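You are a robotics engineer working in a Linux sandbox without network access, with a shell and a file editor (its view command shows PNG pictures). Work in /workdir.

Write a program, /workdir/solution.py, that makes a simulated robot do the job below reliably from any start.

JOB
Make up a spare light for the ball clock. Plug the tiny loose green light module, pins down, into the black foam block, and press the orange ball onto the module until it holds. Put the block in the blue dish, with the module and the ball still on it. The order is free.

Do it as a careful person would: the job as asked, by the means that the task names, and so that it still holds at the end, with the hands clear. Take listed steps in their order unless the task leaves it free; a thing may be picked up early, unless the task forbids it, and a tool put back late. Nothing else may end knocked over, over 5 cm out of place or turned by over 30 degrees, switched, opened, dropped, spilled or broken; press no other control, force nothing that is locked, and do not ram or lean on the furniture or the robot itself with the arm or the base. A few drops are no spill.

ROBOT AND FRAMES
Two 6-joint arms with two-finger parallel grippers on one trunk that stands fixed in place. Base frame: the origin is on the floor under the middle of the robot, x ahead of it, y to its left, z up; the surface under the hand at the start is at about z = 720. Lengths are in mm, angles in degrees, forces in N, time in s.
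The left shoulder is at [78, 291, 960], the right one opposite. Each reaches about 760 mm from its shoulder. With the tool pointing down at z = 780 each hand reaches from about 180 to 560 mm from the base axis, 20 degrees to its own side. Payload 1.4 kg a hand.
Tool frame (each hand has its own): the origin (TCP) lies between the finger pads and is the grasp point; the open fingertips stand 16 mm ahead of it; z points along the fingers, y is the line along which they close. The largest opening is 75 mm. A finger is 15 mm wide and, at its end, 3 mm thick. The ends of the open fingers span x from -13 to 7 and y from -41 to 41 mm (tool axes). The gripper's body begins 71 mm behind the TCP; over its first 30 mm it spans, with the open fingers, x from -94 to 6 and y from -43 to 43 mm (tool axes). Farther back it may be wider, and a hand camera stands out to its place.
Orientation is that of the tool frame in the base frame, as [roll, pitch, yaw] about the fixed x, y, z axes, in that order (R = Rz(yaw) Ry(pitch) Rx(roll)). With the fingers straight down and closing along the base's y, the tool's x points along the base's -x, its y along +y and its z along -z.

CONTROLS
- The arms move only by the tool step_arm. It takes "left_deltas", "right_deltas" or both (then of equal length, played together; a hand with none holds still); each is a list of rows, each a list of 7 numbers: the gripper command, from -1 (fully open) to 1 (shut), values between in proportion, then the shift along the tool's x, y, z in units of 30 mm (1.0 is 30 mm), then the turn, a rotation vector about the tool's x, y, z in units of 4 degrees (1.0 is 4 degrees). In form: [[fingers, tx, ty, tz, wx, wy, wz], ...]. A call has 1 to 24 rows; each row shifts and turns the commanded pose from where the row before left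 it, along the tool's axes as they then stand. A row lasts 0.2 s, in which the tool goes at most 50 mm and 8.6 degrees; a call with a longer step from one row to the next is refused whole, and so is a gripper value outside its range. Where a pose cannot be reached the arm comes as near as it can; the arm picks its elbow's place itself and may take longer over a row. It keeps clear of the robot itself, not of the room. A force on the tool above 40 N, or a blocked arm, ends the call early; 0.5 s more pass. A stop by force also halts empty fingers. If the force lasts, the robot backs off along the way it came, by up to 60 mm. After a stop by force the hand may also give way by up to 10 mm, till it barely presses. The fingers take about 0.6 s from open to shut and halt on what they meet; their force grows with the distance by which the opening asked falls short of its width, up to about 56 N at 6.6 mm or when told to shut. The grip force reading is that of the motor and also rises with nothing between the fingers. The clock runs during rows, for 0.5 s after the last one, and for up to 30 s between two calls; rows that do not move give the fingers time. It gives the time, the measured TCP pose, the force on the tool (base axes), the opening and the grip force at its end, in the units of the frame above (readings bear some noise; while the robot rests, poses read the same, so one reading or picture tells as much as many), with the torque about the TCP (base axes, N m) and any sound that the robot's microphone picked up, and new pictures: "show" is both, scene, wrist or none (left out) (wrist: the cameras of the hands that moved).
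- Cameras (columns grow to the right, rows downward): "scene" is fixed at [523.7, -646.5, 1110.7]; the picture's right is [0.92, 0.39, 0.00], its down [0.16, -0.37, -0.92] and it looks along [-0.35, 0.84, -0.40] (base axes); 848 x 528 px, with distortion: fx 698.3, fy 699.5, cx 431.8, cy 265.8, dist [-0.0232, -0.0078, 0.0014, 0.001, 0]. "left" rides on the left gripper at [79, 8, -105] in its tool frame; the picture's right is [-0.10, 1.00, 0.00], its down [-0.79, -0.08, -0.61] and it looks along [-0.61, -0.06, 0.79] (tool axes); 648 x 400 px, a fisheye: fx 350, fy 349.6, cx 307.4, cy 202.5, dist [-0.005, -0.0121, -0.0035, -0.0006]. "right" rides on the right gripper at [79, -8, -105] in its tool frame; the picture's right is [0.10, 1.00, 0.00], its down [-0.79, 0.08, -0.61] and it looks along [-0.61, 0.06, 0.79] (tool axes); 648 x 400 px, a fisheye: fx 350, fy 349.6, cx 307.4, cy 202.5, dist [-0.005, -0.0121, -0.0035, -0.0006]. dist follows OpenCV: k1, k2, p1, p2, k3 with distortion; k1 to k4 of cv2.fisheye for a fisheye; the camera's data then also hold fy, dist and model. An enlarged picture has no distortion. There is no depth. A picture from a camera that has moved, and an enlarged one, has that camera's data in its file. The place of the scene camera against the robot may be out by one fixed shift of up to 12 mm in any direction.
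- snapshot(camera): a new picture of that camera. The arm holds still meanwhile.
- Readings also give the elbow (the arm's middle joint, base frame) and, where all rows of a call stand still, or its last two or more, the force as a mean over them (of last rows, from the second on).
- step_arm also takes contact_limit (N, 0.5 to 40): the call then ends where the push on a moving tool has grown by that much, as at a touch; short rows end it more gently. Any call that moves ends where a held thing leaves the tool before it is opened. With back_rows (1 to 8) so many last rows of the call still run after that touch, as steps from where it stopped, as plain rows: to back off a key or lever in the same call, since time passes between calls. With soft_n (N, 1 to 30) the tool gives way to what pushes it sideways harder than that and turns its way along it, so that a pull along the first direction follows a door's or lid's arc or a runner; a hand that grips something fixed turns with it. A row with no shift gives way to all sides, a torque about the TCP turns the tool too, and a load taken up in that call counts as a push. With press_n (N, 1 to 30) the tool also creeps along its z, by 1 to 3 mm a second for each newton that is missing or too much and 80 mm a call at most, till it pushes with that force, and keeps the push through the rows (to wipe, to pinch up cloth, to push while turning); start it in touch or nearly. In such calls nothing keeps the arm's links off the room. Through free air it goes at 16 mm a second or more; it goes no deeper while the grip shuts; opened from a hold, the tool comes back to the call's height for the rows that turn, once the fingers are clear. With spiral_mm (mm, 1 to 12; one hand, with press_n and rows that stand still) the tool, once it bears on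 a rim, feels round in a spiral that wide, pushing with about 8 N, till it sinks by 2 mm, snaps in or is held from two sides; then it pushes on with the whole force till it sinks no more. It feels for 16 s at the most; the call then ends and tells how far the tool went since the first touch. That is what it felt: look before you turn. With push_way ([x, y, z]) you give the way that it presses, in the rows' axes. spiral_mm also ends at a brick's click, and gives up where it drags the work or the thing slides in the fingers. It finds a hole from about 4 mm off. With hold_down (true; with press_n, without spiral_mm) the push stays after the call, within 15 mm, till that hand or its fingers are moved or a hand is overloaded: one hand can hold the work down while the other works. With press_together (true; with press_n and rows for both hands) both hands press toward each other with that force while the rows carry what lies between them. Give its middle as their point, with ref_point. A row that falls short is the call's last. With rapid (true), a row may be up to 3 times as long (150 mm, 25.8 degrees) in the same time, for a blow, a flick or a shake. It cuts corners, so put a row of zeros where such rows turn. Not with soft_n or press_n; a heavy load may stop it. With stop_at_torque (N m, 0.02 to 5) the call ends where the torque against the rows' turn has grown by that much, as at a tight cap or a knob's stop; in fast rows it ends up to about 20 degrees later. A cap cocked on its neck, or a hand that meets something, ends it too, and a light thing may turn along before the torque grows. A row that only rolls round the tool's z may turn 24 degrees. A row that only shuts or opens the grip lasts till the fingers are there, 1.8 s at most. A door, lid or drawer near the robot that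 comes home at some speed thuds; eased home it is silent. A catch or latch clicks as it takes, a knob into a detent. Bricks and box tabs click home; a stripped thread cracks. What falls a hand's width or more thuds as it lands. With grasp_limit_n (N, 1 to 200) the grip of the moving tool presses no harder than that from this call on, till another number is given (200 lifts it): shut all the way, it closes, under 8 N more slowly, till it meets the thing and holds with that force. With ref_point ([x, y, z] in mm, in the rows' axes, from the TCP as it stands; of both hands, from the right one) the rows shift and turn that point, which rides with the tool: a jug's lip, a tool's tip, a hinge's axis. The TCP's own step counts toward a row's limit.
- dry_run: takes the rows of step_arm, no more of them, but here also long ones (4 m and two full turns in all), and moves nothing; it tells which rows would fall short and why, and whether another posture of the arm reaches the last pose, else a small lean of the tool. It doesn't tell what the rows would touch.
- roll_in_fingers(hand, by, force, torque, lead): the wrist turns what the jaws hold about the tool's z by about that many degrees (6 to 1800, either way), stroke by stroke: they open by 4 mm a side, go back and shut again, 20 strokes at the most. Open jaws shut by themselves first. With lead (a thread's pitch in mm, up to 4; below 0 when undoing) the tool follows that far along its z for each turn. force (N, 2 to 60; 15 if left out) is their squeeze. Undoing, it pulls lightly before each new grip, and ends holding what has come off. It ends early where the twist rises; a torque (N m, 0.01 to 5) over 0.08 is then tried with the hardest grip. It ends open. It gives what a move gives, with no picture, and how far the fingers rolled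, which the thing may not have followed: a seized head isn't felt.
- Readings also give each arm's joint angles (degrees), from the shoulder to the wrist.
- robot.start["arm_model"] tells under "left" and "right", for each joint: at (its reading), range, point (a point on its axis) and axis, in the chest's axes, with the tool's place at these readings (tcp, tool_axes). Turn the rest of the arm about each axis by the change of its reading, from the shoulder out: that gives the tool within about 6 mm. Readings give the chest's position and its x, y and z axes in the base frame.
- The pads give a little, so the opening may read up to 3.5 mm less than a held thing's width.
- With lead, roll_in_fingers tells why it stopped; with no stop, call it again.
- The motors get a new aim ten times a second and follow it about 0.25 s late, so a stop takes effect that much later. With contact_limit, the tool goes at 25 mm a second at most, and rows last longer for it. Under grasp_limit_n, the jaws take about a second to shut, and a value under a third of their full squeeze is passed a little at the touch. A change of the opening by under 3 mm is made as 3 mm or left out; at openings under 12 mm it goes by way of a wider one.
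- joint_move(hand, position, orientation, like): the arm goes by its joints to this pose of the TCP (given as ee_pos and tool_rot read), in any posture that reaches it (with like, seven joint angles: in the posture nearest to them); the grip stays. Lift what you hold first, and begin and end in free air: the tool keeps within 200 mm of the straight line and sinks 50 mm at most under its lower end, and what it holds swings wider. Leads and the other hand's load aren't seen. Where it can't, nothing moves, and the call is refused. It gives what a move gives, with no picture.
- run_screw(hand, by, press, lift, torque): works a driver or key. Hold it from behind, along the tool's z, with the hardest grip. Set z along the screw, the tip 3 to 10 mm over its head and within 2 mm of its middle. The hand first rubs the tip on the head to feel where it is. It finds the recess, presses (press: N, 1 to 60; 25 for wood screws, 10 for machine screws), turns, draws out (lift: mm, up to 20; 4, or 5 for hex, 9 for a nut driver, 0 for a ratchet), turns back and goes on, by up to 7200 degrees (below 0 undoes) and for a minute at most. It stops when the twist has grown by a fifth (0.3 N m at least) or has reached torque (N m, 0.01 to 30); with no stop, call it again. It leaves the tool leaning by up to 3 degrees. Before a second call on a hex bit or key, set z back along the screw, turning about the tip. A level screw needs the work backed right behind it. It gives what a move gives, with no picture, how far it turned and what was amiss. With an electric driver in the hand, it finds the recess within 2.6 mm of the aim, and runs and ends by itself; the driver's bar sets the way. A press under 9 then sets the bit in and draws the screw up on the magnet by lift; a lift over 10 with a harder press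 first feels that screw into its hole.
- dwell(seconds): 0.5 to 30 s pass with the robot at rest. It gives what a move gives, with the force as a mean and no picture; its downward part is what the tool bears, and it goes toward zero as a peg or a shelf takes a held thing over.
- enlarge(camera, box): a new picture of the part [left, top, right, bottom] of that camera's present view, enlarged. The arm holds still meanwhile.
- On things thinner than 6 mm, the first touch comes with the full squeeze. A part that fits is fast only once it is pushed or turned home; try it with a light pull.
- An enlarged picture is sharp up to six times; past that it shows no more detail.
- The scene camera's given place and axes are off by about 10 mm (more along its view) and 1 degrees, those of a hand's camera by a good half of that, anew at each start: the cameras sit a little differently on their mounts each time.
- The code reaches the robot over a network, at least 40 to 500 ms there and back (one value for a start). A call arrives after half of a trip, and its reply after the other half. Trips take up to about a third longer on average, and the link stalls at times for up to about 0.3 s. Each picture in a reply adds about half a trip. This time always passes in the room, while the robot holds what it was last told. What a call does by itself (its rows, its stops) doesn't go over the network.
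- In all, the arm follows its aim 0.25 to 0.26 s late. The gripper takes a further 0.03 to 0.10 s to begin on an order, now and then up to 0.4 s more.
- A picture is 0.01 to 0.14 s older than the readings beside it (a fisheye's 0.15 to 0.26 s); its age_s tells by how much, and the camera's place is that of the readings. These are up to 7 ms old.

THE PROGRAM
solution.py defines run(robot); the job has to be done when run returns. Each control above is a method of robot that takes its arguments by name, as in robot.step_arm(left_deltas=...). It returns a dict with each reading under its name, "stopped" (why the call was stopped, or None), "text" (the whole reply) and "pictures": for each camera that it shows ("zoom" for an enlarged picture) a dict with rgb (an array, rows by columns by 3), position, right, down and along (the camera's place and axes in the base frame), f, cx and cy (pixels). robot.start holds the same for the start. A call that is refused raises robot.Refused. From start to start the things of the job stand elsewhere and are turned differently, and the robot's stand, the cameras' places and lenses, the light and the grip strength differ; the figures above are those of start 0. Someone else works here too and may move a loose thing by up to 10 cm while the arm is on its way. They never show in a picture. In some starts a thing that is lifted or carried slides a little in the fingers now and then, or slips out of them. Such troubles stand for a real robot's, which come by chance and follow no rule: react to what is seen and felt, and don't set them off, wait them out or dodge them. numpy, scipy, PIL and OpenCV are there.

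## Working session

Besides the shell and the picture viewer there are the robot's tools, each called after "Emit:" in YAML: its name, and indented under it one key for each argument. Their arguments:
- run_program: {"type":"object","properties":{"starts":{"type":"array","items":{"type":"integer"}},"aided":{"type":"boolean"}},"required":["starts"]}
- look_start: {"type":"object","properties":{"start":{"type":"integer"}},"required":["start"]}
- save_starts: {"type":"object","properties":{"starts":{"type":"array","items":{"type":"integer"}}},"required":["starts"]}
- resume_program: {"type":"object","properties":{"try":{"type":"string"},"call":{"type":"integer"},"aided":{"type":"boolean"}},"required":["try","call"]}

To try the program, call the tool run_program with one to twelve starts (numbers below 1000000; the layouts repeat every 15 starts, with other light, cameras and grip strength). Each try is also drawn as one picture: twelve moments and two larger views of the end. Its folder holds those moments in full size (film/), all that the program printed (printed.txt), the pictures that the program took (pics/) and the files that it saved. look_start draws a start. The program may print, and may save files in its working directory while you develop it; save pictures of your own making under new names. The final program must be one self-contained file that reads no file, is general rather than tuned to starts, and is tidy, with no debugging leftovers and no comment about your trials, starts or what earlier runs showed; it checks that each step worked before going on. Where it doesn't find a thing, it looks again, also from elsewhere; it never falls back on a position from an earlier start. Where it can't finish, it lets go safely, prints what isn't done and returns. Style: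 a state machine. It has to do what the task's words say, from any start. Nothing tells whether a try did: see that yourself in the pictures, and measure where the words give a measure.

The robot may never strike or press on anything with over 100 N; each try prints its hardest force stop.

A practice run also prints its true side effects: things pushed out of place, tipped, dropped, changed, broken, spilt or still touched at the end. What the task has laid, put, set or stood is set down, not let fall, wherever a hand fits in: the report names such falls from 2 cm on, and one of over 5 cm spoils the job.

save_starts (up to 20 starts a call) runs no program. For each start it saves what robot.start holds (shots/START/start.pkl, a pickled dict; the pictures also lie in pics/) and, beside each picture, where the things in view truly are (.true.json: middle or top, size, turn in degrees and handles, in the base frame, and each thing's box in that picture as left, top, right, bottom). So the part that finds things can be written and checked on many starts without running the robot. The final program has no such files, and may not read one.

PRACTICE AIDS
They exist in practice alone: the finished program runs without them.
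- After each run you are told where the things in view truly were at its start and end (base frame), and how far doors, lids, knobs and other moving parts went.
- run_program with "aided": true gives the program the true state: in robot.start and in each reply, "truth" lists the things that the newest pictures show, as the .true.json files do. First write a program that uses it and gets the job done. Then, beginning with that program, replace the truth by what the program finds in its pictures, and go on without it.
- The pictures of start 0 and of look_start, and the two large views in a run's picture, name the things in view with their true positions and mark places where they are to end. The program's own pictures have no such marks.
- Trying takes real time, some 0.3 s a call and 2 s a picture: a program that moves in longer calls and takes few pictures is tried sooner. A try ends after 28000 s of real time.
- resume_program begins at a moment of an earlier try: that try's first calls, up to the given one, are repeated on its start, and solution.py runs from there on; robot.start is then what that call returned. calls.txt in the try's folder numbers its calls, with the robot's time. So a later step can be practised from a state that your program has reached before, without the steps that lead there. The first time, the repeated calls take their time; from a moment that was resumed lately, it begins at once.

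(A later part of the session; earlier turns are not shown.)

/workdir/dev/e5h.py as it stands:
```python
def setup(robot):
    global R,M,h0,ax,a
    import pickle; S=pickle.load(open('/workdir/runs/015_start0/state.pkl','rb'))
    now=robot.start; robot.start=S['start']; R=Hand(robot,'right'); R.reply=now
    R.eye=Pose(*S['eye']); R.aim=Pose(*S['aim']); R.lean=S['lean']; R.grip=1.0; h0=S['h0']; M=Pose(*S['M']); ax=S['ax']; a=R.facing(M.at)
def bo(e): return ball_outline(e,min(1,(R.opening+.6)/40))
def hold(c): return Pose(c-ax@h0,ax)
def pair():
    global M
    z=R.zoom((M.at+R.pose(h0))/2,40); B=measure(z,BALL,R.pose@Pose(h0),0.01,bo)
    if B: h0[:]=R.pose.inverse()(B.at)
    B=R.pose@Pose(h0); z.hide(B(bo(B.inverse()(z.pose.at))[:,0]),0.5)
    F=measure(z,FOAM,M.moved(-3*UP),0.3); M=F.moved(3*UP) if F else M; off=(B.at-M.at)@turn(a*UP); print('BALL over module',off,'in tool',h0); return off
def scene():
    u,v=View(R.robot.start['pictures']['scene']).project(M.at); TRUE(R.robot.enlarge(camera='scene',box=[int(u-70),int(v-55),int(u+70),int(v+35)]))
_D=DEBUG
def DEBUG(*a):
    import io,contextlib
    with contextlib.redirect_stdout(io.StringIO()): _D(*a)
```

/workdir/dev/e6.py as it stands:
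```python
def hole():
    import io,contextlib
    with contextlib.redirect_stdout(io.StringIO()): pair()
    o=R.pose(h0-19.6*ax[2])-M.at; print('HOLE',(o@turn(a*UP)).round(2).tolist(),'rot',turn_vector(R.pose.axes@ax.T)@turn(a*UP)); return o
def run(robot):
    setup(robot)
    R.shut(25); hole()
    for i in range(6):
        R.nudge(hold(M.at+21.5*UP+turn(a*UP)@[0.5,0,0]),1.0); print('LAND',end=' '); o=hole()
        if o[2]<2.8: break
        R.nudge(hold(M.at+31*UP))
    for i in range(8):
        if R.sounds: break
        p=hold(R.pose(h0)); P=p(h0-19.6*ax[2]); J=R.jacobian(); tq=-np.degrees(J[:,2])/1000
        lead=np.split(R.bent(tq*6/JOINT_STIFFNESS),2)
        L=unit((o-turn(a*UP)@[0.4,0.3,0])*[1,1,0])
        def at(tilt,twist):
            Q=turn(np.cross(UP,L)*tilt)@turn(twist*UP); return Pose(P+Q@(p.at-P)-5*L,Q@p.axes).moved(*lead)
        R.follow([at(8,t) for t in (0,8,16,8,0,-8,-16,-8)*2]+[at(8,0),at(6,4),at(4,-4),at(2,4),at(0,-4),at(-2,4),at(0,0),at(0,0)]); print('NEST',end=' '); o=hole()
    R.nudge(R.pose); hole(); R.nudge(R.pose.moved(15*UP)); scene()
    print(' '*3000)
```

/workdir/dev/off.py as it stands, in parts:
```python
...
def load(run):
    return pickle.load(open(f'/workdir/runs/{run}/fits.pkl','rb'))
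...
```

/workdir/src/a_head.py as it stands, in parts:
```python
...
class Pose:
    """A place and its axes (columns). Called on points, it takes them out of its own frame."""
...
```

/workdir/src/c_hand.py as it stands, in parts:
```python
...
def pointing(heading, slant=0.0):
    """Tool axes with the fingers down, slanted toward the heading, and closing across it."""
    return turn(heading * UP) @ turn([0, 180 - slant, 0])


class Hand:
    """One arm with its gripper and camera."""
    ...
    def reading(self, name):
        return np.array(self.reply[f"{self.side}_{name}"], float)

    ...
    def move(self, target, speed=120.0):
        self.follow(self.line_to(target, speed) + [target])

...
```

Emit:
resume_program:
  try: "015_start0"
  call: 92

```text
start 0: the program ran to its end; ended at 116 s after 10 calls; force stops 0; side effects: ball spare is still touched; picture: runs/027_start0/film.png
truly, at the start (base frame, mm): black foam block middle [396.0, 63.0, 724.0], turned -21.0 degrees; light module from the foam block middle [271.0, 194.0, 724.0], turned 134.0 degrees; blue dish middle [351.0, -160.0, 731.0], turned -145.0 degrees; ping pong ball middle [480.0, -40.0, 740.0], turned -90.0 degrees; tester contact slider middle [497.0, 279.0, 745.0], slid to -0.0 (shut 0.0, open 12.0); cell tester middle [515.0, 310.0, 733.0], turned -90.0 degrees; green carrier board middle [545.0, -355.0, 757.0], turned -86.0 degrees; sleeve offcut middle [622.0, -240.0, 757.0], turned -98.0 degrees; offcut tin middle [635.0, -245.0, 761.0], turned -84.0 degrees; alkaline cell middle [468.0, 440.0, 729.0], turned -90.0 degrees; alkaline cell middle [488.0, 440.0, 729.0], turned -90.0 degrees; small cell tray middle [500.0, 440.0, 726.0], turned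 -90.0 degrees; rechargeable cell middle [508.0, 440.0, 729.0], turned -90.0 degrees; rechargeable cell middle [528.0, 440.0, 729.0], turned -90.0 degrees
truly, at the end (base frame, mm): black foam block middle [393.0, 58.0, 735.0], turned -22.0 degrees; light module from the foam block middle [393.0, 58.0, 743.0], turned 158.0 degrees; blue dish middle [351.0, -160.0, 731.0], turned -145.0 degrees; ping pong ball middle [393.0, 58.0, 762.0], turned -74.0 degrees; tester contact slider middle [497.0, 279.0, 745.0], slid to -0.0 (shut 0.0, open 12.0); cell tester middle [515.0, 310.0, 733.0], turned -90.0 degrees; alkaline cell middle [468.0, 440.0, 729.0], turned -90.0 degrees; alkaline cell middle [488.0, 440.0, 729.0], turned -90.0 degrees; small cell tray middle [500.0, 440.0, 726.0], turned -90.0 degrees; rechargeable cell middle [508.0, 440.0, 729.0], turned -90.0 degrees; yellow jumper wire middle [701.0, -6.0, 749.0]; blue jumper wire middle [702.0, -9.0, 753.0]; rechargeable cell middle [528.0, 440.0, 729.0], turned -90.0 degrees; white jumper wire middle [705.0, -13.0, 756.0]; teal jumper wire middle [714.0, -2.0, 755.0]; teal front enable wire hour plug middle [725.0, -31.0, 740.0], turned -104.0 degrees
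truly, parts that move: tester contact slider slides from 0 (shut) to 12 (open) mm: -0 at the start, -0 to -0 on the way, -0 at the end
```

```bash
cd /workdir; for r in 026 027; do cut -c1-130 runs/${r}_start0/printed.txt | grep -E "HOLE|heard" | head -56; echo; done
```

```text
HOLE [1.82, 0.62, 14.49] rot [ 0.1 -0.  -0. ]
LAND HOLE [0.59, 0.43, 1.71] rot [ 0.1  0.3 -0.1]

HOLE [1.82, 0.62, 14.49] rot [ 0.1 -0.  -0. ]
LAND HOLE [-1.29, 0.38, 2.21] rot [ 0.1  0.7 -0.1]
 r t111.8 n24 at[386.8  71.  760.6] lead[ -6.2  -6.7 -17.5] F[-2.8 -3.3  6.7] w38.8 g22.1   {'heard': 'snap'}
NEST HOLE [-0.71, 0.4, 0.33] rot [-0.1  0.7  0.4]
HOLE [-0.38, 0.33, 0.41] rot [0.  0.7 0.3]
```

```bash
cd /workdir; sed -i 's/R.follow(\[at(8,t) for t in/R.follow([at(4,0)]+[at(8,t) for t in/; s/,at(0,0),at(0,0)\]); print/,at(0,0)]); print/' dev/e6.py
cat src/a_head.py dev/dbg.py src/b_vision.py src/c_hand.py dev/e5h.py dev/e6.py > solution.py
```

```text
(no output)
```

Emit:
resume_program:
  try: "015_start0"
  call: 92

```text
start 0: the program ran to its end; ended at 116 s after 10 calls; force stops 0; side effects: ball spare is still touched; picture: runs/028_start0/film.png
truly, at the start (base frame, mm): black foam block middle [396.0, 63.0, 724.0], turned -21.0 degrees; light module from the foam block middle [271.0, 194.0, 724.0], turned 134.0 degrees; blue dish middle [351.0, -160.0, 731.0], turned -145.0 degrees; ping pong ball middle [480.0, -40.0, 740.0], turned -90.0 degrees; tester contact slider middle [497.0, 279.0, 745.0], slid to -0.0 (shut 0.0, open 12.0); cell tester middle [515.0, 310.0, 733.0], turned -90.0 degrees; green carrier board middle [545.0, -355.0, 757.0], turned -86.0 degrees; sleeve offcut middle [622.0, -240.0, 757.0], turned -98.0 degrees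; offcut tin middle [635.0, -245.0, 761.0], turned -84.0 degrees; alkaline cell middle [468.0, 440.0, 729.0], turned -90.0 degrees; alkaline cell middle [488.0, 440.0, 729.0], turned -90.0 degrees; small cell tray middle [500.0, 440.0, 726.0], turned -90.0 degrees; rechargeable cell middle [508.0, 440.0, 729.0], turned -90.0 degrees; rechargeable cell middle [528.0, 440.0, 729.0], turned -90.0 degrees
truly, at the end (base frame, mm): black foam block middle [394.0, 61.0, 736.0], turned -22.0 degrees; light module from the foam block middle [394.0, 61.0, 744.0], turned 158.0 degrees; blue dish middle [351.0, -160.0, 731.0], turned -145.0 degrees; ping pong ball middle [394.0, 61.0, 763.0], turned -74.0 degrees; tester contact slider middle [497.0, 279.0, 745.0], slid to -0.0 (shut 0.0, open 12.0); cell tester middle [515.0, 310.0, 733.0], turned -90.0 degrees; alkaline cell middle [468.0, 440.0, 729.0], turned -90.0 degrees; alkaline cell middle [488.0, 440.0, 729.0], turned -90.0 degrees; small cell tray middle [500.0, 440.0, 726.0], turned -90.0 degrees; rechargeable cell middle [508.0, 440.0, 729.0], turned -90.0 degrees; yellow jumper wire middle [701.0, -6.0, 749.0]; blue jumper wire middle [702.0, -9.0, 753.0]; rechargeable cell middle [528.0, 440.0, 729.0], turned -90.0 degrees; white jumper wire middle [705.0, -13.0, 756.0]; teal jumper wire middle [714.0, -2.0, 755.0]; teal front enable wire hour plug middle [725.0, -31.0, 740.0], turned -104.0 degrees
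truly, parts that move: tester contact slider slides from 0 (shut) to 12 (open) mm: -0 at the start, -0 to -0 on the way, -0 at the end
```

Emit:
resume_program:
  try: "015_start0"
  call: 92

```text
start 0: the program ran to its end; ended at 116 s after 10 calls; force stops 0; side effects: ball spare is still touched; picture: runs/029_start0/film.png
truly, at the start (base frame, mm): black foam block middle [396.0, 63.0, 724.0], turned -21.0 degrees; light module from the foam block middle [271.0, 194.0, 724.0], turned 134.0 degrees; blue dish middle [351.0, -160.0, 731.0], turned -145.0 degrees; ping pong ball middle [480.0, -40.0, 740.0], turned -90.0 degrees; tester contact slider middle [497.0, 279.0, 745.0], slid to -0.0 (shut 0.0, open 12.0); cell tester middle [515.0, 310.0, 733.0], turned -90.0 degrees; green carrier board middle [545.0, -355.0, 757.0], turned -86.0 degrees; sleeve offcut middle [622.0, -240.0, 757.0], turned -98.0 degrees; offcut tin middle [635.0, -245.0, 761.0], turned -84.0 degrees; alkaline cell middle [468.0, 440.0, 729.0], turned -90.0 degrees; alkaline cell middle [488.0, 440.0, 729.0], turned -90.0 degrees; small cell tray middle [500.0, 440.0, 726.0], turned -90.0 degrees; rechargeable cell middle [508.0, 440.0, 729.0], turned -90.0 degrees; rechargeable cell middle [528.0, 440.0, 729.0], turned -90.0 degrees
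truly, at the end (base frame, mm): black foam block middle [395.0, 61.0, 737.0], turned -21.0 degrees; light module from the foam block middle [395.0, 61.0, 745.0], turned 159.0 degrees; blue dish middle [351.0, -160.0, 731.0], turned -145.0 degrees; ping pong ball middle [395.0, 61.0, 765.0], turned -74.0 degrees; tester contact slider middle [497.0, 279.0, 745.0], slid to -0.0 (shut 0.0, open 12.0); cell tester middle [515.0, 310.0, 733.0], turned -90.0 degrees; alkaline cell middle [468.0, 440.0, 729.0], turned -90.0 degrees; alkaline cell middle [488.0, 440.0, 729.0], turned -90.0 degrees; small cell tray middle [500.0, 440.0, 726.0], turned -90.0 degrees; rechargeable cell middle [508.0, 440.0, 729.0], turned -90.0 degrees; yellow jumper wire middle [701.0, -6.0, 749.0]; blue jumper wire middle [702.0, -9.0, 753.0]; rechargeable cell middle [528.0, 440.0, 729.0], turned -90.0 degrees; white jumper wire middle [705.0, -13.0, 756.0]; teal jumper wire middle [714.0, -2.0, 755.0]; teal front enable wire hour plug middle [725.0, -31.0, 740.0], turned -104.0 degrees
truly, parts that move: tester contact slider slides from 0 (shut) to 12 (open) mm: -0 at the start, -0 to -0 on the way, -0 at the end
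```

Emit:
resume_program:
  try: "015_start0"
  call: 92

```text
start 0: the program ran to its end; ended at 116 s after 10 calls; force stops 0; side effects: ball spare is still touched; picture: runs/030_start0/film.png
truly, at the start (base frame, mm): black foam block middle [396.0, 63.0, 724.0], turned -21.0 degrees; light module from the foam block middle [271.0, 194.0, 724.0], turned 134.0 degrees; blue dish middle [351.0, -160.0, 731.0], turned -145.0 degrees; ping pong ball middle [480.0, -40.0, 740.0], turned -90.0 degrees; tester contact slider middle [497.0, 279.0, 745.0], slid to -0.0 (shut 0.0, open 12.0); cell tester middle [515.0, 310.0, 733.0], turned -90.0 degrees; green carrier board middle [545.0, -355.0, 757.0], turned -86.0 degrees; sleeve offcut middle [622.0, -240.0, 757.0], turned -98.0 degrees; offcut tin middle [635.0, -245.0, 761.0], turned -84.0 degrees; alkaline cell middle [468.0, 440.0, 729.0], turned -90.0 degrees; alkaline cell middle [488.0, 440.0, 729.0], turned -90.0 degrees; small cell tray middle [500.0, 440.0, 726.0], turned -90.0 degrees; rechargeable cell middle [508.0, 440.0, 729.0], turned -90.0 degrees; rechargeable cell middle [528.0, 440.0, 729.0], turned -90.0 degrees
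truly, at the end (base frame, mm): black foam block middle [394.0, 59.0, 734.0], turned -21.0 degrees; light module from the foam block middle [394.0, 59.0, 742.0], turned 160.0 degrees; blue dish middle [351.0, -160.0, 731.0], turned -145.0 degrees; ping pong ball middle [394.0, 59.0, 761.0], turned -74.0 degrees; tester contact slider middle [497.0, 279.0, 745.0], slid to -0.0 (shut 0.0, open 12.0); cell tester middle [515.0, 310.0, 733.0], turned -90.0 degrees; alkaline cell middle [468.0, 440.0, 729.0], turned -90.0 degrees; alkaline cell middle [488.0, 440.0, 729.0], turned -90.0 degrees; small cell tray middle [500.0, 440.0, 726.0], turned -90.0 degrees; rechargeable cell middle [508.0, 440.0, 729.0], turned -90.0 degrees; yellow jumper wire middle [701.0, -6.0, 749.0]; blue jumper wire middle [702.0, -9.0, 753.0]; rechargeable cell middle [528.0, 440.0, 729.0], turned -90.0 degrees; white jumper wire middle [705.0, -13.0, 756.0]; teal jumper wire middle [714.0, -2.0, 755.0]; teal front enable wire hour plug middle [725.0, -31.0, 740.0], turned -104.0 degrees
truly, parts that move: tester contact slider slides from 0 (shut) to 12 (open) mm: -0 at the start, -0 to -0 on the way, -0 at the end
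```

```bash
cd /workdir; for r in 028 029 030; do cut -c1-130 runs/${r}_start0/printed.txt | grep -E "HOLE|heard" | head -56; echo; done
```

```text
HOLE [1.82, 0.62, 14.49] rot [ 0.1 -0.  -0. ]
LAND HOLE [-1.16, 0.58, 2.18] rot [ 0.1  0.5 -0. ]
 r t112.2 n24 at[387.   73.6 760.7] lead[ -5.3  -9.  -17.8] F[-0.4 -0.8  6.7] w38.8 g22.1   {'heard': 'snap'}
NEST HOLE [-0.65, 0.39, 0.17] rot [-0.   0.9  0.6]
HOLE [-0.15, 0.35, 0.28] rot [0.1 0.8 0.6]

HOLE [1.54, 0.64, 14.23] rot [ 0.1  0.1 -0. ]
LAND HOLE [-1.2, 0.59, 2.1] rot [ 0.1  0.3 -0.1]
 r t111.8 n24 at[389.1  72.5 760.7] lead[ -6.7  -8.  -17.7] F[1.6 1.9 6.3] w38.8 g22.1   {'heard': 'snap'}
NEST HOLE [-0.81, 0.42, 0.35] rot [-0.   1.1  0.6]
HOLE [0.12, 0.56, 0.44] rot [-0.   0.9  0.6]

HOLE [1.54, 0.64, 14.23] rot [ 0.1  0.1 -0. ]
LAND HOLE [-1.23, 0.5, 2.18] rot [ 0.1  0.5 -0.1]
 r t112.0 n24 at[388.7  72.5 761. ] lead[ -6.8  -7.9 -18. ] F[4.5 5.5 6. ] w38.8 g22.1   {'heard': 'snap'}
NEST HOLE [-0.71, 0.4, 0.37] rot [-0.   1.   0.6]
HOLE [-0.41, 0.36, 0.39] rot [-0.   1.   0.6]
```

Emit:
resume_program:
  try: "015_start0"
  call: 92
  aided: true

```text
start 0: the program ran to its end; ended at 117 s after 10 calls; force stops 0; side effects: ball spare is still touched; picture: runs/031_start0/film.png
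truly, at the start (base frame, mm): black foam block middle [396.0, 63.0, 724.0], turned -21.0 degrees; light module from the foam block middle [271.0, 194.0, 724.0], turned 134.0 degrees; blue dish middle [351.0, -160.0, 731.0], turned -145.0 degrees; ping pong ball middle [480.0, -40.0, 740.0], turned -90.0 degrees; tester contact slider middle [497.0, 279.0, 745.0], slid to -0.0 (shut 0.0, open 12.0); cell tester middle [515.0, 310.0, 733.0], turned -90.0 degrees; green carrier board middle [545.0, -355.0, 757.0], turned -86.0 degrees; sleeve offcut middle [622.0, -240.0, 757.0], turned -98.0 degrees; offcut tin middle [635.0, -245.0, 761.0], turned -84.0 degrees; alkaline cell middle [468.0, 440.0, 729.0], turned -90.0 degrees; alkaline cell middle [488.0, 440.0, 729.0], turned -90.0 degrees; small cell tray middle [500.0, 440.0, 726.0], turned -90.0 degrees; rechargeable cell middle [508.0, 440.0, 729.0], turned -90.0 degrees; rechargeable cell middle [528.0, 440.0, 729.0], turned -90.0 degrees
truly, at the end (base frame, mm): black foam block middle [394.0, 58.0, 734.0], turned -21.0 degrees; light module from the foam block middle [394.0, 58.0, 742.0], turned 159.0 degrees; blue dish middle [351.0, -160.0, 731.0], turned -145.0 degrees; ping pong ball middle [394.0, 59.0, 761.0], turned -74.0 degrees; tester contact slider middle [497.0, 279.0, 745.0], slid to -0.0 (shut 0.0, open 12.0); cell tester middle [515.0, 310.0, 733.0], turned -90.0 degrees; alkaline cell middle [468.0, 440.0, 729.0], turned -90.0 degrees; alkaline cell middle [488.0, 440.0, 729.0], turned -90.0 degrees; small cell tray middle [500.0, 440.0, 726.0], turned -90.0 degrees; rechargeable cell middle [508.0, 440.0, 729.0], turned -90.0 degrees; yellow jumper wire middle [701.0, -6.0, 749.0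]; blue jumper wire middle [702.0, -9.0, 753.0]; rechargeable cell middle [528.0, 440.0, 729.0], turned -90.0 degrees; white jumper wire middle [705.0, -13.0, 756.0]; teal jumper wire middle [714.0, -2.0, 755.0]; teal front enable wire hour plug middle [725.0, -31.0, 740.0], turned -104.0 degrees
truly, parts that move: tester contact slider slides from 0 (shut) to 12 (open) mm: -0 at the start, -0 to -0 on the way, -0 at the end
```

```bash
cd /workdir; for r in 031; do cut -c1-130 runs/${r}_start0/printed.txt | grep -v fit | tail -18; echo; done; ls runs/031_start0/pics
```

```text
 r t106.3 n5 at[387.   70.8 763.8] lead[-1.9 -3.5 -9.1] F[-3.4 -2.   1.6] w38.8 g22.0   
      TRUE ping pong ba [393.0, 60.0, 753.0] -75.0 1 [733.0, 773.0]
LAND HOLE [-1.19, 0.59, 2.19] rot [ 0.1  0.3 -0.1]
 r t112.1 n24 at[389.   72.9 760.9] lead[ -6.5  -8.6 -17.8] F[3.  3.5 6.2] w38.8 g22.1   {'heard': 'snap'}
      TRUE black foam b [396.0, 60.0, 723.0] -21.0 0 [719.0, 728.0]
      TRUE light module [396.0, 60.0, 732.0] 159.0 0 [727.0, 736.0]
      TRUE ping pong ba [396.0, 60.0, 751.0] -74.0 1 [731.0, 771.0]
NEST HOLE [-0.71, 0.44, 0.36] rot [-0.1  1.   0.6]
 r t114.2 n5 at[387.9  73.3 763.4] lead[ 1.1 -0.4 -2.5] F[ 2.5  2.1 -0.8] w38.8 g21.9   
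      TRUE black foam b [395.0, 60.0, 725.0] -21.0 1 [720.0, 729.0]
      TRUE light module [395.0, 60.0, 733.0] 159.0 1 [728.0, 737.0]
      TRUE ping pong ba [395.0, 60.0, 752.0] -74.0 1 [732.0, 772.0]
HOLE [0.23, 0.55, 0.38] rot [-0.1  1.   0.6]
 r t116.4 n6 at[387.   71.8 773.2] lead[ 2.8  3.7 11.7] F[ 1.9  1.3 -2.7] w38.8 g22.0   
      TRUE black foam b [394.0, 58.0, 734.0] -21.0 1 [730.0, 738.0]
      TRUE light module [394.0, 58.0, 742.0] 159.0 1 [738.0, 746.0]
      TRUE ping pong ba [394.0, 59.0, 761.0] -74.0 1 [741.0, 782.0]
                                                                                                                                  

113_zoom.json
113_zoom.png
115_zoom.json
115_zoom.png
118_zoom.json
118_zoom.png
120_zoom.json
120_zoom.png
122_zoom.json
122_zoom.png
```

```bash
cd /workdir; cat dev/t_coarse.py; python dev/t_coarse.py 0 15 2>&1 | cut -c1-200 | head -70
```

```text
import sys,pickle,json,time
exec(open('/workdir/src/a_head.py').read()+open('/workdir/src/b_vision.py').read())
def DEBUG(*a): pass
def toolpose(r,h): return Pose(r[h+'_ee_pos'],Rotation.from_euler('xyz',r[h+'_tool_rot'],degrees=True).as_matrix())
def hide_fingers(v,tool,w):
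    for side in (1,-1):
        v.hide(tool((np.vstack([[8,30,-65],FINGER,[-60,0,-33],[-60,30,-70]])+[0,w/2,0])*[1,side,1]))
def calib(r,h,pic):
    v=View(pic); tool=toolpose(r,h); w=r[h+'_width']; im=v.shade((-.5,-.3,-.2)); o=lambda e:fingers_outline(w)
    p,s=search(v,im,o,tool,lattice((20,1.25),(20,1.25),(20,4))@v.pose.axes.T,[0],1.4,.3)
    p,s=fit(v,im,o,p,np.array([5,5,5,1,1,1]),(2.5,1.5,.8,.5))
    return p.inverse()@v.pose,s
NAMES={FOAM:'black foam block',MODULE:'light module from the foam block',BALL:'ping pong ball',DISH:'blue dish'}
if __name__=='__main__':
  t0=time.time()
  for s in range(int(sys.argv[1]),int(sys.argv[2])):
    r=pickle.load(open(f'/workdir/shots/{s}/start.pkl','rb')); T={}
    for c in r['pictures']:
        for o in json.load(open(f'/workdir/shots/{s}/pics/000_{c}.true.json'))['things']:
            if o['centre'][0]<700: T.setdefault(o['name'],o)
    out=f'{s:2d}'
    for c in ('scene','left','right'):
        if c=='scene': v=View(r['pictures'][c]); out+=' |'
        else:
            eye,sup=calib(r,c,r['pictures'][c]); v=View(r['pictures'][c],toolpose(r,c)@eye); hide_fingers(v,toolpose(r,c),75); out+=f' |{sup:.1f}'
        for th,n in NAMES.items():
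            p,sc=spot(v,th)
            e=length(p.at[:2]-T[n]['centre'][:2]) if p else 0
            out+='     -' if p is None else f" {e:2.0f}{'!' if e>45 else '/'}{min(99,sc*100):2.0f}"
    print(out,flush=True)
  print(time.time()-t0)
 0 | 18/93 17/98     - 19/97 |1.0 11/99  9/99 14/99 21/99 |1.0 27/99 32/96 17/99 16/99
 1 | 17/99 544!99 15/70  5/99 |1.0  6/99  7/99     - 11/99 |1.0  7/99  4/94 17/99 12/99
 2 | 13/99 23/99 16/68 18/99 |0.9 16/93 10/99 16/99 22/99 |0.9 10/99 12/99  8/99  8/99
 3 | 14/78 23/99 13/73 15/99 |1.0  8/99  5/99     -  6/99 |1.0 10/99  7/99 18/99  1/99
 4 | 38/99 36/92     - 49!99 |1.0 21/99 17/99 23/95 22/99 |1.0 17/85 30/94 20/98 11/99
 5 | 10/97 11/99 10/78  8/88 |1.0 24/99     - 39/77     - |0.9     - 23/99 27/99 22/99
 6 | 24/99 25/99 17/65 14/99 |1.0 24/99 22/99     - 12/99 |1.0 13/88 30/99     - 13/99
 7 | 86!72 21/98 10/61 32/80 |1.0 39/99 26/99 42/93 32/99 |1.0  8/99 25/99  9/99  8/99
 8 | 24/99 16/98 26/65 31/99 |0.9 10/99  9/93 13/99 12/99 |0.9 40/86 54!80     - 24/99
 9 | 27/99 33/99 30/69 37/99 |0.9 16/99 12/99 19/99 18/99 |0.9 22/99 28/96 20/99  8/99
10 | 19/99 22/98 20/71 27/99 |0.9 23/99 13/99     - 13/99 |0.9 590!57 26/77 37/81 14/99
11 | 18/99 26/99 19/71 23/99 |1.0 24/99 21/99     - 41/99 |1.0 29/99 31/85 26/99 21/99
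12 | 14/99 15/96 16/73 22/99 |0.9 46!98     - 50!98 365!59 |0.9 28/99 30/99 15/99 11/99
13 | 36/99 57!89 30/69 43/80 |0.8 380!67 23/99 46!65 33/99 |0.9 23/99 24/99 26/99 19/99
14 |  8/94 15/99  7/78 10/84 |1.0 24/99 10/99     - 12/99 |1.0 47!99 29/92     - 18/99
27.54820966720581
```

View /workdir/start0/pics/000_left.png

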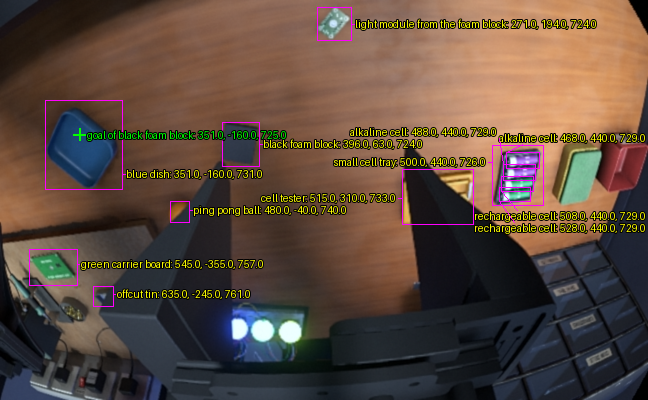

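```bash
cd /workdir; grep -h -i -E "out of reach|fall short|commanded pose" runs/*/printed.txt | cut -c1-520 | awk '!s[substr($0,length($0)-60)]++' | head -8; ls runs/015_start0/pics | grep -v zoom | grep png; python - <<'EOF'
import pickle
r=pickle.load(open('shots/0/start.pkl','rb')); m=r['arm_model']['right']
for k,v in m.items(): print(k,v)
EOF
```

```text
{'stopped': None, 'text': 'left hand would fall short: row 1, 2, 3 (row 1: joint 4 at its end (1 is at the shoulder); short by 94.0 mm and 0.0 degrees; no clear posture reaches the last pose from here)', 'left hand would fall short': 'row 1, 2, 3 (row 1: joint 4 at its end (1 is at the shoulder); short by 94.0 mm and 0.0 degrees; no clear posture reaches the last pose from here)', 'truth': [{'name': 'black foam block', 'centre': [396.0, 63.0, 724.0], 'size': [50.0, 40.0, 8.0], 'yaw': -21.0, 'tilt': 0, 'foot_top_z':
 r t123.6 n12 at[418.3 110.7 745.5] lead[-31.3 -38.2  27.6] F[1.4 1.7 1.5] w38.4 g20.7 {'press_n': 25, 'push_way': [0.24934084998532313, 0.01781565003053319, 0.9682519006656207]} stopped in row 3 (right hand): the force on the tool passed its limit at 40 N (the readings are from after the stop); the commanded pose is now the measured one {'stops so far': '1, the hardest at 40 N'}
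000_left.png
000_right.png
000_scene.png
005_left.png
008_left.png
011_left.png
019_left.png
032_left.png
066_right.png
089_right.png
at [30.47, 14.47, 0.0, 91.94, 73.21, 90.32, 30.4]
range [[-148.0, 173.0], [-88.0, 118.0], [0.0, 0.0], [2.0, 175.0], [-88.0, 88.0], [2.0, 178.0], [-118.0, 118.0]]
point [[60.0, -300.0, -40.9], [77.2, -289.8, 0.0], [77.2, -289.8, 0.0], [134.1, -256.4, 255.6], [351.2, -128.6, 244.0], [385.7, -108.4, 170.3], [352.0, -128.4, 134.7]]
axis [[0.0, 0.0, 1.0], [-0.5071, 0.8619, 0.0], [0.0, 0.0, 0.0], [-0.5071, 0.8619, 0.0], [-0.5071, 0.8619, 0.0], [-0.8619, -0.5071, -0.0068], [0.0087, -0.0014, -1.0]]
slides [False, False, False, False, False, False, False]
tcp [309.1, -128.7, 3.3]
tool_axes [[-1.0, -0.0012, -0.0087], [-0.0012, 1.0, -0.0014], [0.0087, -0.0014, -1.0]]
```

```bash
cd /workdir; cat > dev/e7.py <<'EOF'
def run(robot):
    R=Hand(robot,'right')
    R.move(Pose([640,-250,900],pointing(0))); print(R.reply['text'][:600])
    R.move(Pose([350,-250,900],pointing(0)))
    for r in (220,190,160,130,100):
        R.move(Pose([60+r,-300,800],pointing(0)))
    R.move(Pose([350,-250,900],pointing(0)))
    for p in ([250,-220,950,20],[330,-130,980,0],[380,-260,930,55],[200,-130,980,0],[200,0,790,65],[250,100,790,65]):
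        R.move(Pose(p[:3],pointing(p[3]))); print(R.reading('joint angles'))
    print(' '*3000)
EOF
cat src/a_head.py dev/dbg.py src/b_vision.py src/c_hand.py dev/e7.py > solution.py
```

```text
(no output)
```

Emit:
run_program:
  starts: [0]
  aided: true

```text
start 0: the program ran to its end; ended at 25 s after 14 calls; force stops 0; side effects: none; picture: runs/032_start0/film.png
truly, at the start (base frame, mm): black foam block middle [396.0, 63.0, 724.0], turned -21.0 degrees; light module from the foam block middle [271.0, 194.0, 724.0], turned 134.0 degrees; blue dish middle [351.0, -160.0, 731.0], turned -145.0 degrees; ping pong ball middle [480.0, -40.0, 740.0], turned -90.0 degrees; tester contact slider middle [497.0, 279.0, 745.0], slid to -0.0 (shut 0.0, open 12.0); cell tester middle [515.0, 310.0, 733.0], turned -90.0 degrees; green carrier board middle [545.0, -355.0, 757.0], turned -86.0 degrees; sleeve offcut middle [622.0, -240.0, 757.0], turned -98.0 degrees; offcut tin middle [635.0, -245.0, 761.0], turned -84.0 degrees; alkaline cell middle [468.0, 440.0, 729.0], turned -90.0 degrees; alkaline cell middle [488.0, 440.0, 729.0], turned -90.0 degrees; small cell tray middle [500.0, 440.0, 726.0], turned -90.0 degrees; rechargeable cell middle [508.0, 440.0, 729.0], turned -90.0 degrees; rechargeable cell middle [528.0, 440.0, 729.0], turned -90.0 degrees
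truly, at the end (base frame, mm): black foam block middle [396.0, 63.0, 724.0], turned -21.0 degrees; light module from the foam block middle [271.0, 194.0, 724.0], turned 134.0 degrees; blue dish middle [351.0, -160.0, 731.0], turned -145.0 degrees; tester contact slider middle [497.0, 279.0, 745.0], slid to -0.0 (shut 0.0, open 12.0); cell tester middle [515.0, 310.0, 733.0], turned -90.0 degrees; ping pong ball middle [480.0, -40.0, 740.0], turned -90.0 degrees; alkaline cell middle [468.0, 440.0, 729.0], turned -90.0 degrees; alkaline cell middle [488.0, 440.0, 729.0], turned -90.0 degrees; small cell tray middle [500.0, 440.0, 726.0], turned -90.0 degrees; rechargeable cell middle [508.0, 440.0, 729.0], turned -90.0 degrees; rechargeable cell middle [528.0, 440.0, 729.0], turned -90.0 degrees
truly, parts that move: tester contact slider slides from 0 (shut) to 12 (open) mm: -0 at the start, -0 to -0 on the way, -0 at the end
```

```bash
cd /workdir; grep -v TRUE runs/032_start0/printed.txt | cut -c1-400 | head -40
```

```text
 r t2.4 n16 at[ 498.8 -190.4  927.6] lead[141.2 -59.6 -27.6] F[-12.5  -1.4  -5.7] w75.0 g0.0   {'right hand out of reach, approached as far as the arm can': 'row 9 (row 9: joint 4 at its end (1 is at the shoulder); short by 25.0 mm and 0.0 degrees)'}
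time: 2.4
left_ee_pos: [290.8, 162.6, 991.9]
left_tool_rot: [-179.6, 0.1, 179.9]
left_wrist_force: [-0.1, -0.1, -0.3]
left_moment: [-0.01, 0.0, 0.01]
left_width: 75.0
left_gripper_force: 0.1
left_joint angles: [26.4, 7.4, 0.0, 93.9, 78.4, 89.7, 26.3]
left_elbow: [109.1, 276.1, 1221.9]
right_ee_pos: [498.8, -190.4, 927.6]
right_tool_rot: [179.7, 4.3, 179.9]
right_wrist_force: [-12.5, -1.4, -5.7]
right_moment: [0.08, -0.54, -0.02]
right_width: 75.0
right_gripper_force: 0.0
right_joint angles: [13.0, 52.6, 0.0, 39.8, 83.3, 90.6, 13.0]
right_elbow: [283.9, -248.0, 1120.2]
right hand out of reach, 
 r t5.8 n14 at[ 195.7 -193.9  925.7] lead[154.3 -56.1 -25.7] F[2.9 0.2 0.8] w75.0 g0.0   
 r t7.1 n7 at[ 159.8 -215.6  878.1] lead[120.2 -84.4 -78.1] F[1.  2.6 1.1] w75.0 g0.0   {'right hand out of reach, approached as far as the arm can': "row 4 (row 4: the arm would meet the robot's body; short by 22.0 mm and 0.0 degrees)"}
 r t8.3 n3 at[ 131.9 -215.2  877.6] lead[118.1 -84.8 -77.6] F[ 2.  -0.7  0.4] w75.0 g0.1   
 r t9.1 n3 at[ 131.2 -215.3  877.7] lead[ 88.8 -84.7 -77.7] F[2.1 0.4 0.8] w75.0 g0.0   {'right hand out of reach, approached as far as the arm can': "row 1 (row 1: the arm would meet the robot's body; short by 13.0 mm and 0.0 degrees)"}
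 r t9.9 n3 at[ 131.1 -215.3  877.7] lead[ 58.9 -84.7 -77.7] F[ 2.   1.1 -0.2] w75.0 g0.1   {'right hand out of reach, approached as far as the arm can': "row 1 (row 1: the arm would meet the robot's body; short by 15.0 mm and 0.0 degrees)"}
 r t10.7 n3 at[ 131.1 -215.4  877.7] lead[ 28.9 -84.6 -77.7] F[2.2 0.3 0.4] w75.0 g0.1   {'right hand out of reach, approached as far as the arm can': "row 1 (row 1: the arm would meet the robot's body; short by 15.0 mm and 0.0 degrees)"}
 r t13.4 n11 at[ 316.1 -167.7  976.8] lead[ 33.9 -82.3 -76.8] F[-4.8 -0.5 -2.1] w75.0 g0.1   
 r t15.2 n6 at[ 218.1 -135.9 1027. ] lead[ 31.9 -84.1 -77. ] F[1.9 2.2 1.1] w75.0 g0.0   
[42.  -0.5  0.  94.3 85.7 90.1 22.2]
 r t16.2 n7 at[ 237.9 -113.9 1034.8] lead[ 92.1 -16.1 -54.8] F[-2.4 -3.7 -2.9] w75.0 g0.0   {'right hand out of reach, approached as far as the arm can': 'row 2 (row 2: joint 4 at its end (1 is at the shoulder); short by 8.0 mm and 1.0 degrees)'}
[41.9  5.6  0.  86.1 87.5 90.1 26.9]
 r t19.0 n11 at[ 318.9 -223.   984.5] lead[ 61.1 -37.  -54.5] F[0.8 0.9 0.4] w75.0 g0.0   
[ 23.4   5.3   0.   98.   76.2  90.2 -46.1]
 r t21.3 n11 at[ 141.6 -153.7 1027.1] lead[ 58.4  23.7 -47.1] F[ 0.7  0.3 -0.1] w75.0 g0.0   {'right hand out of reach, approached as far as the arm can': 'row 9 (row 9: joint 4 at its end (1 is at the shoulder); short by 8.0 mm and 2.0 degrees)'}
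[ 53.2 -14.6   0.  106.3  87.4  90.2  31.4]
 r t23.9 n12 at[104.6 -60.6 879.2] lead[ 95.4  60.6 -89.2] F[2.4 0.9 0.5] w75.0 g0.1   {'right hand out of reach, approached as far as the arm can': "row 9 (row 9: the arm would meet the robot's body; short by 6.0 mm and 2.0 degrees)"}
[ 78.7   7.1   0.  120.4  51.5  90.5   6.1]
 r t24.7 n6 at[105.4 -57.5 876.9] lead[144.6 157.5 -86.9] F[-0.6 -3.6 -0.5] w75.0 g0.0   {'right hand out of reach, approached as far as the arm can': "row 1 (row 1: the arm would meet the robot's body; short by 14.0 mm and 0.0 degrees)"}
[ 78.7   8.8   0.  119.3  51.9  90.5   5.9]
                                                                                                                                                                                                                                                                                                                                                                                                                
```

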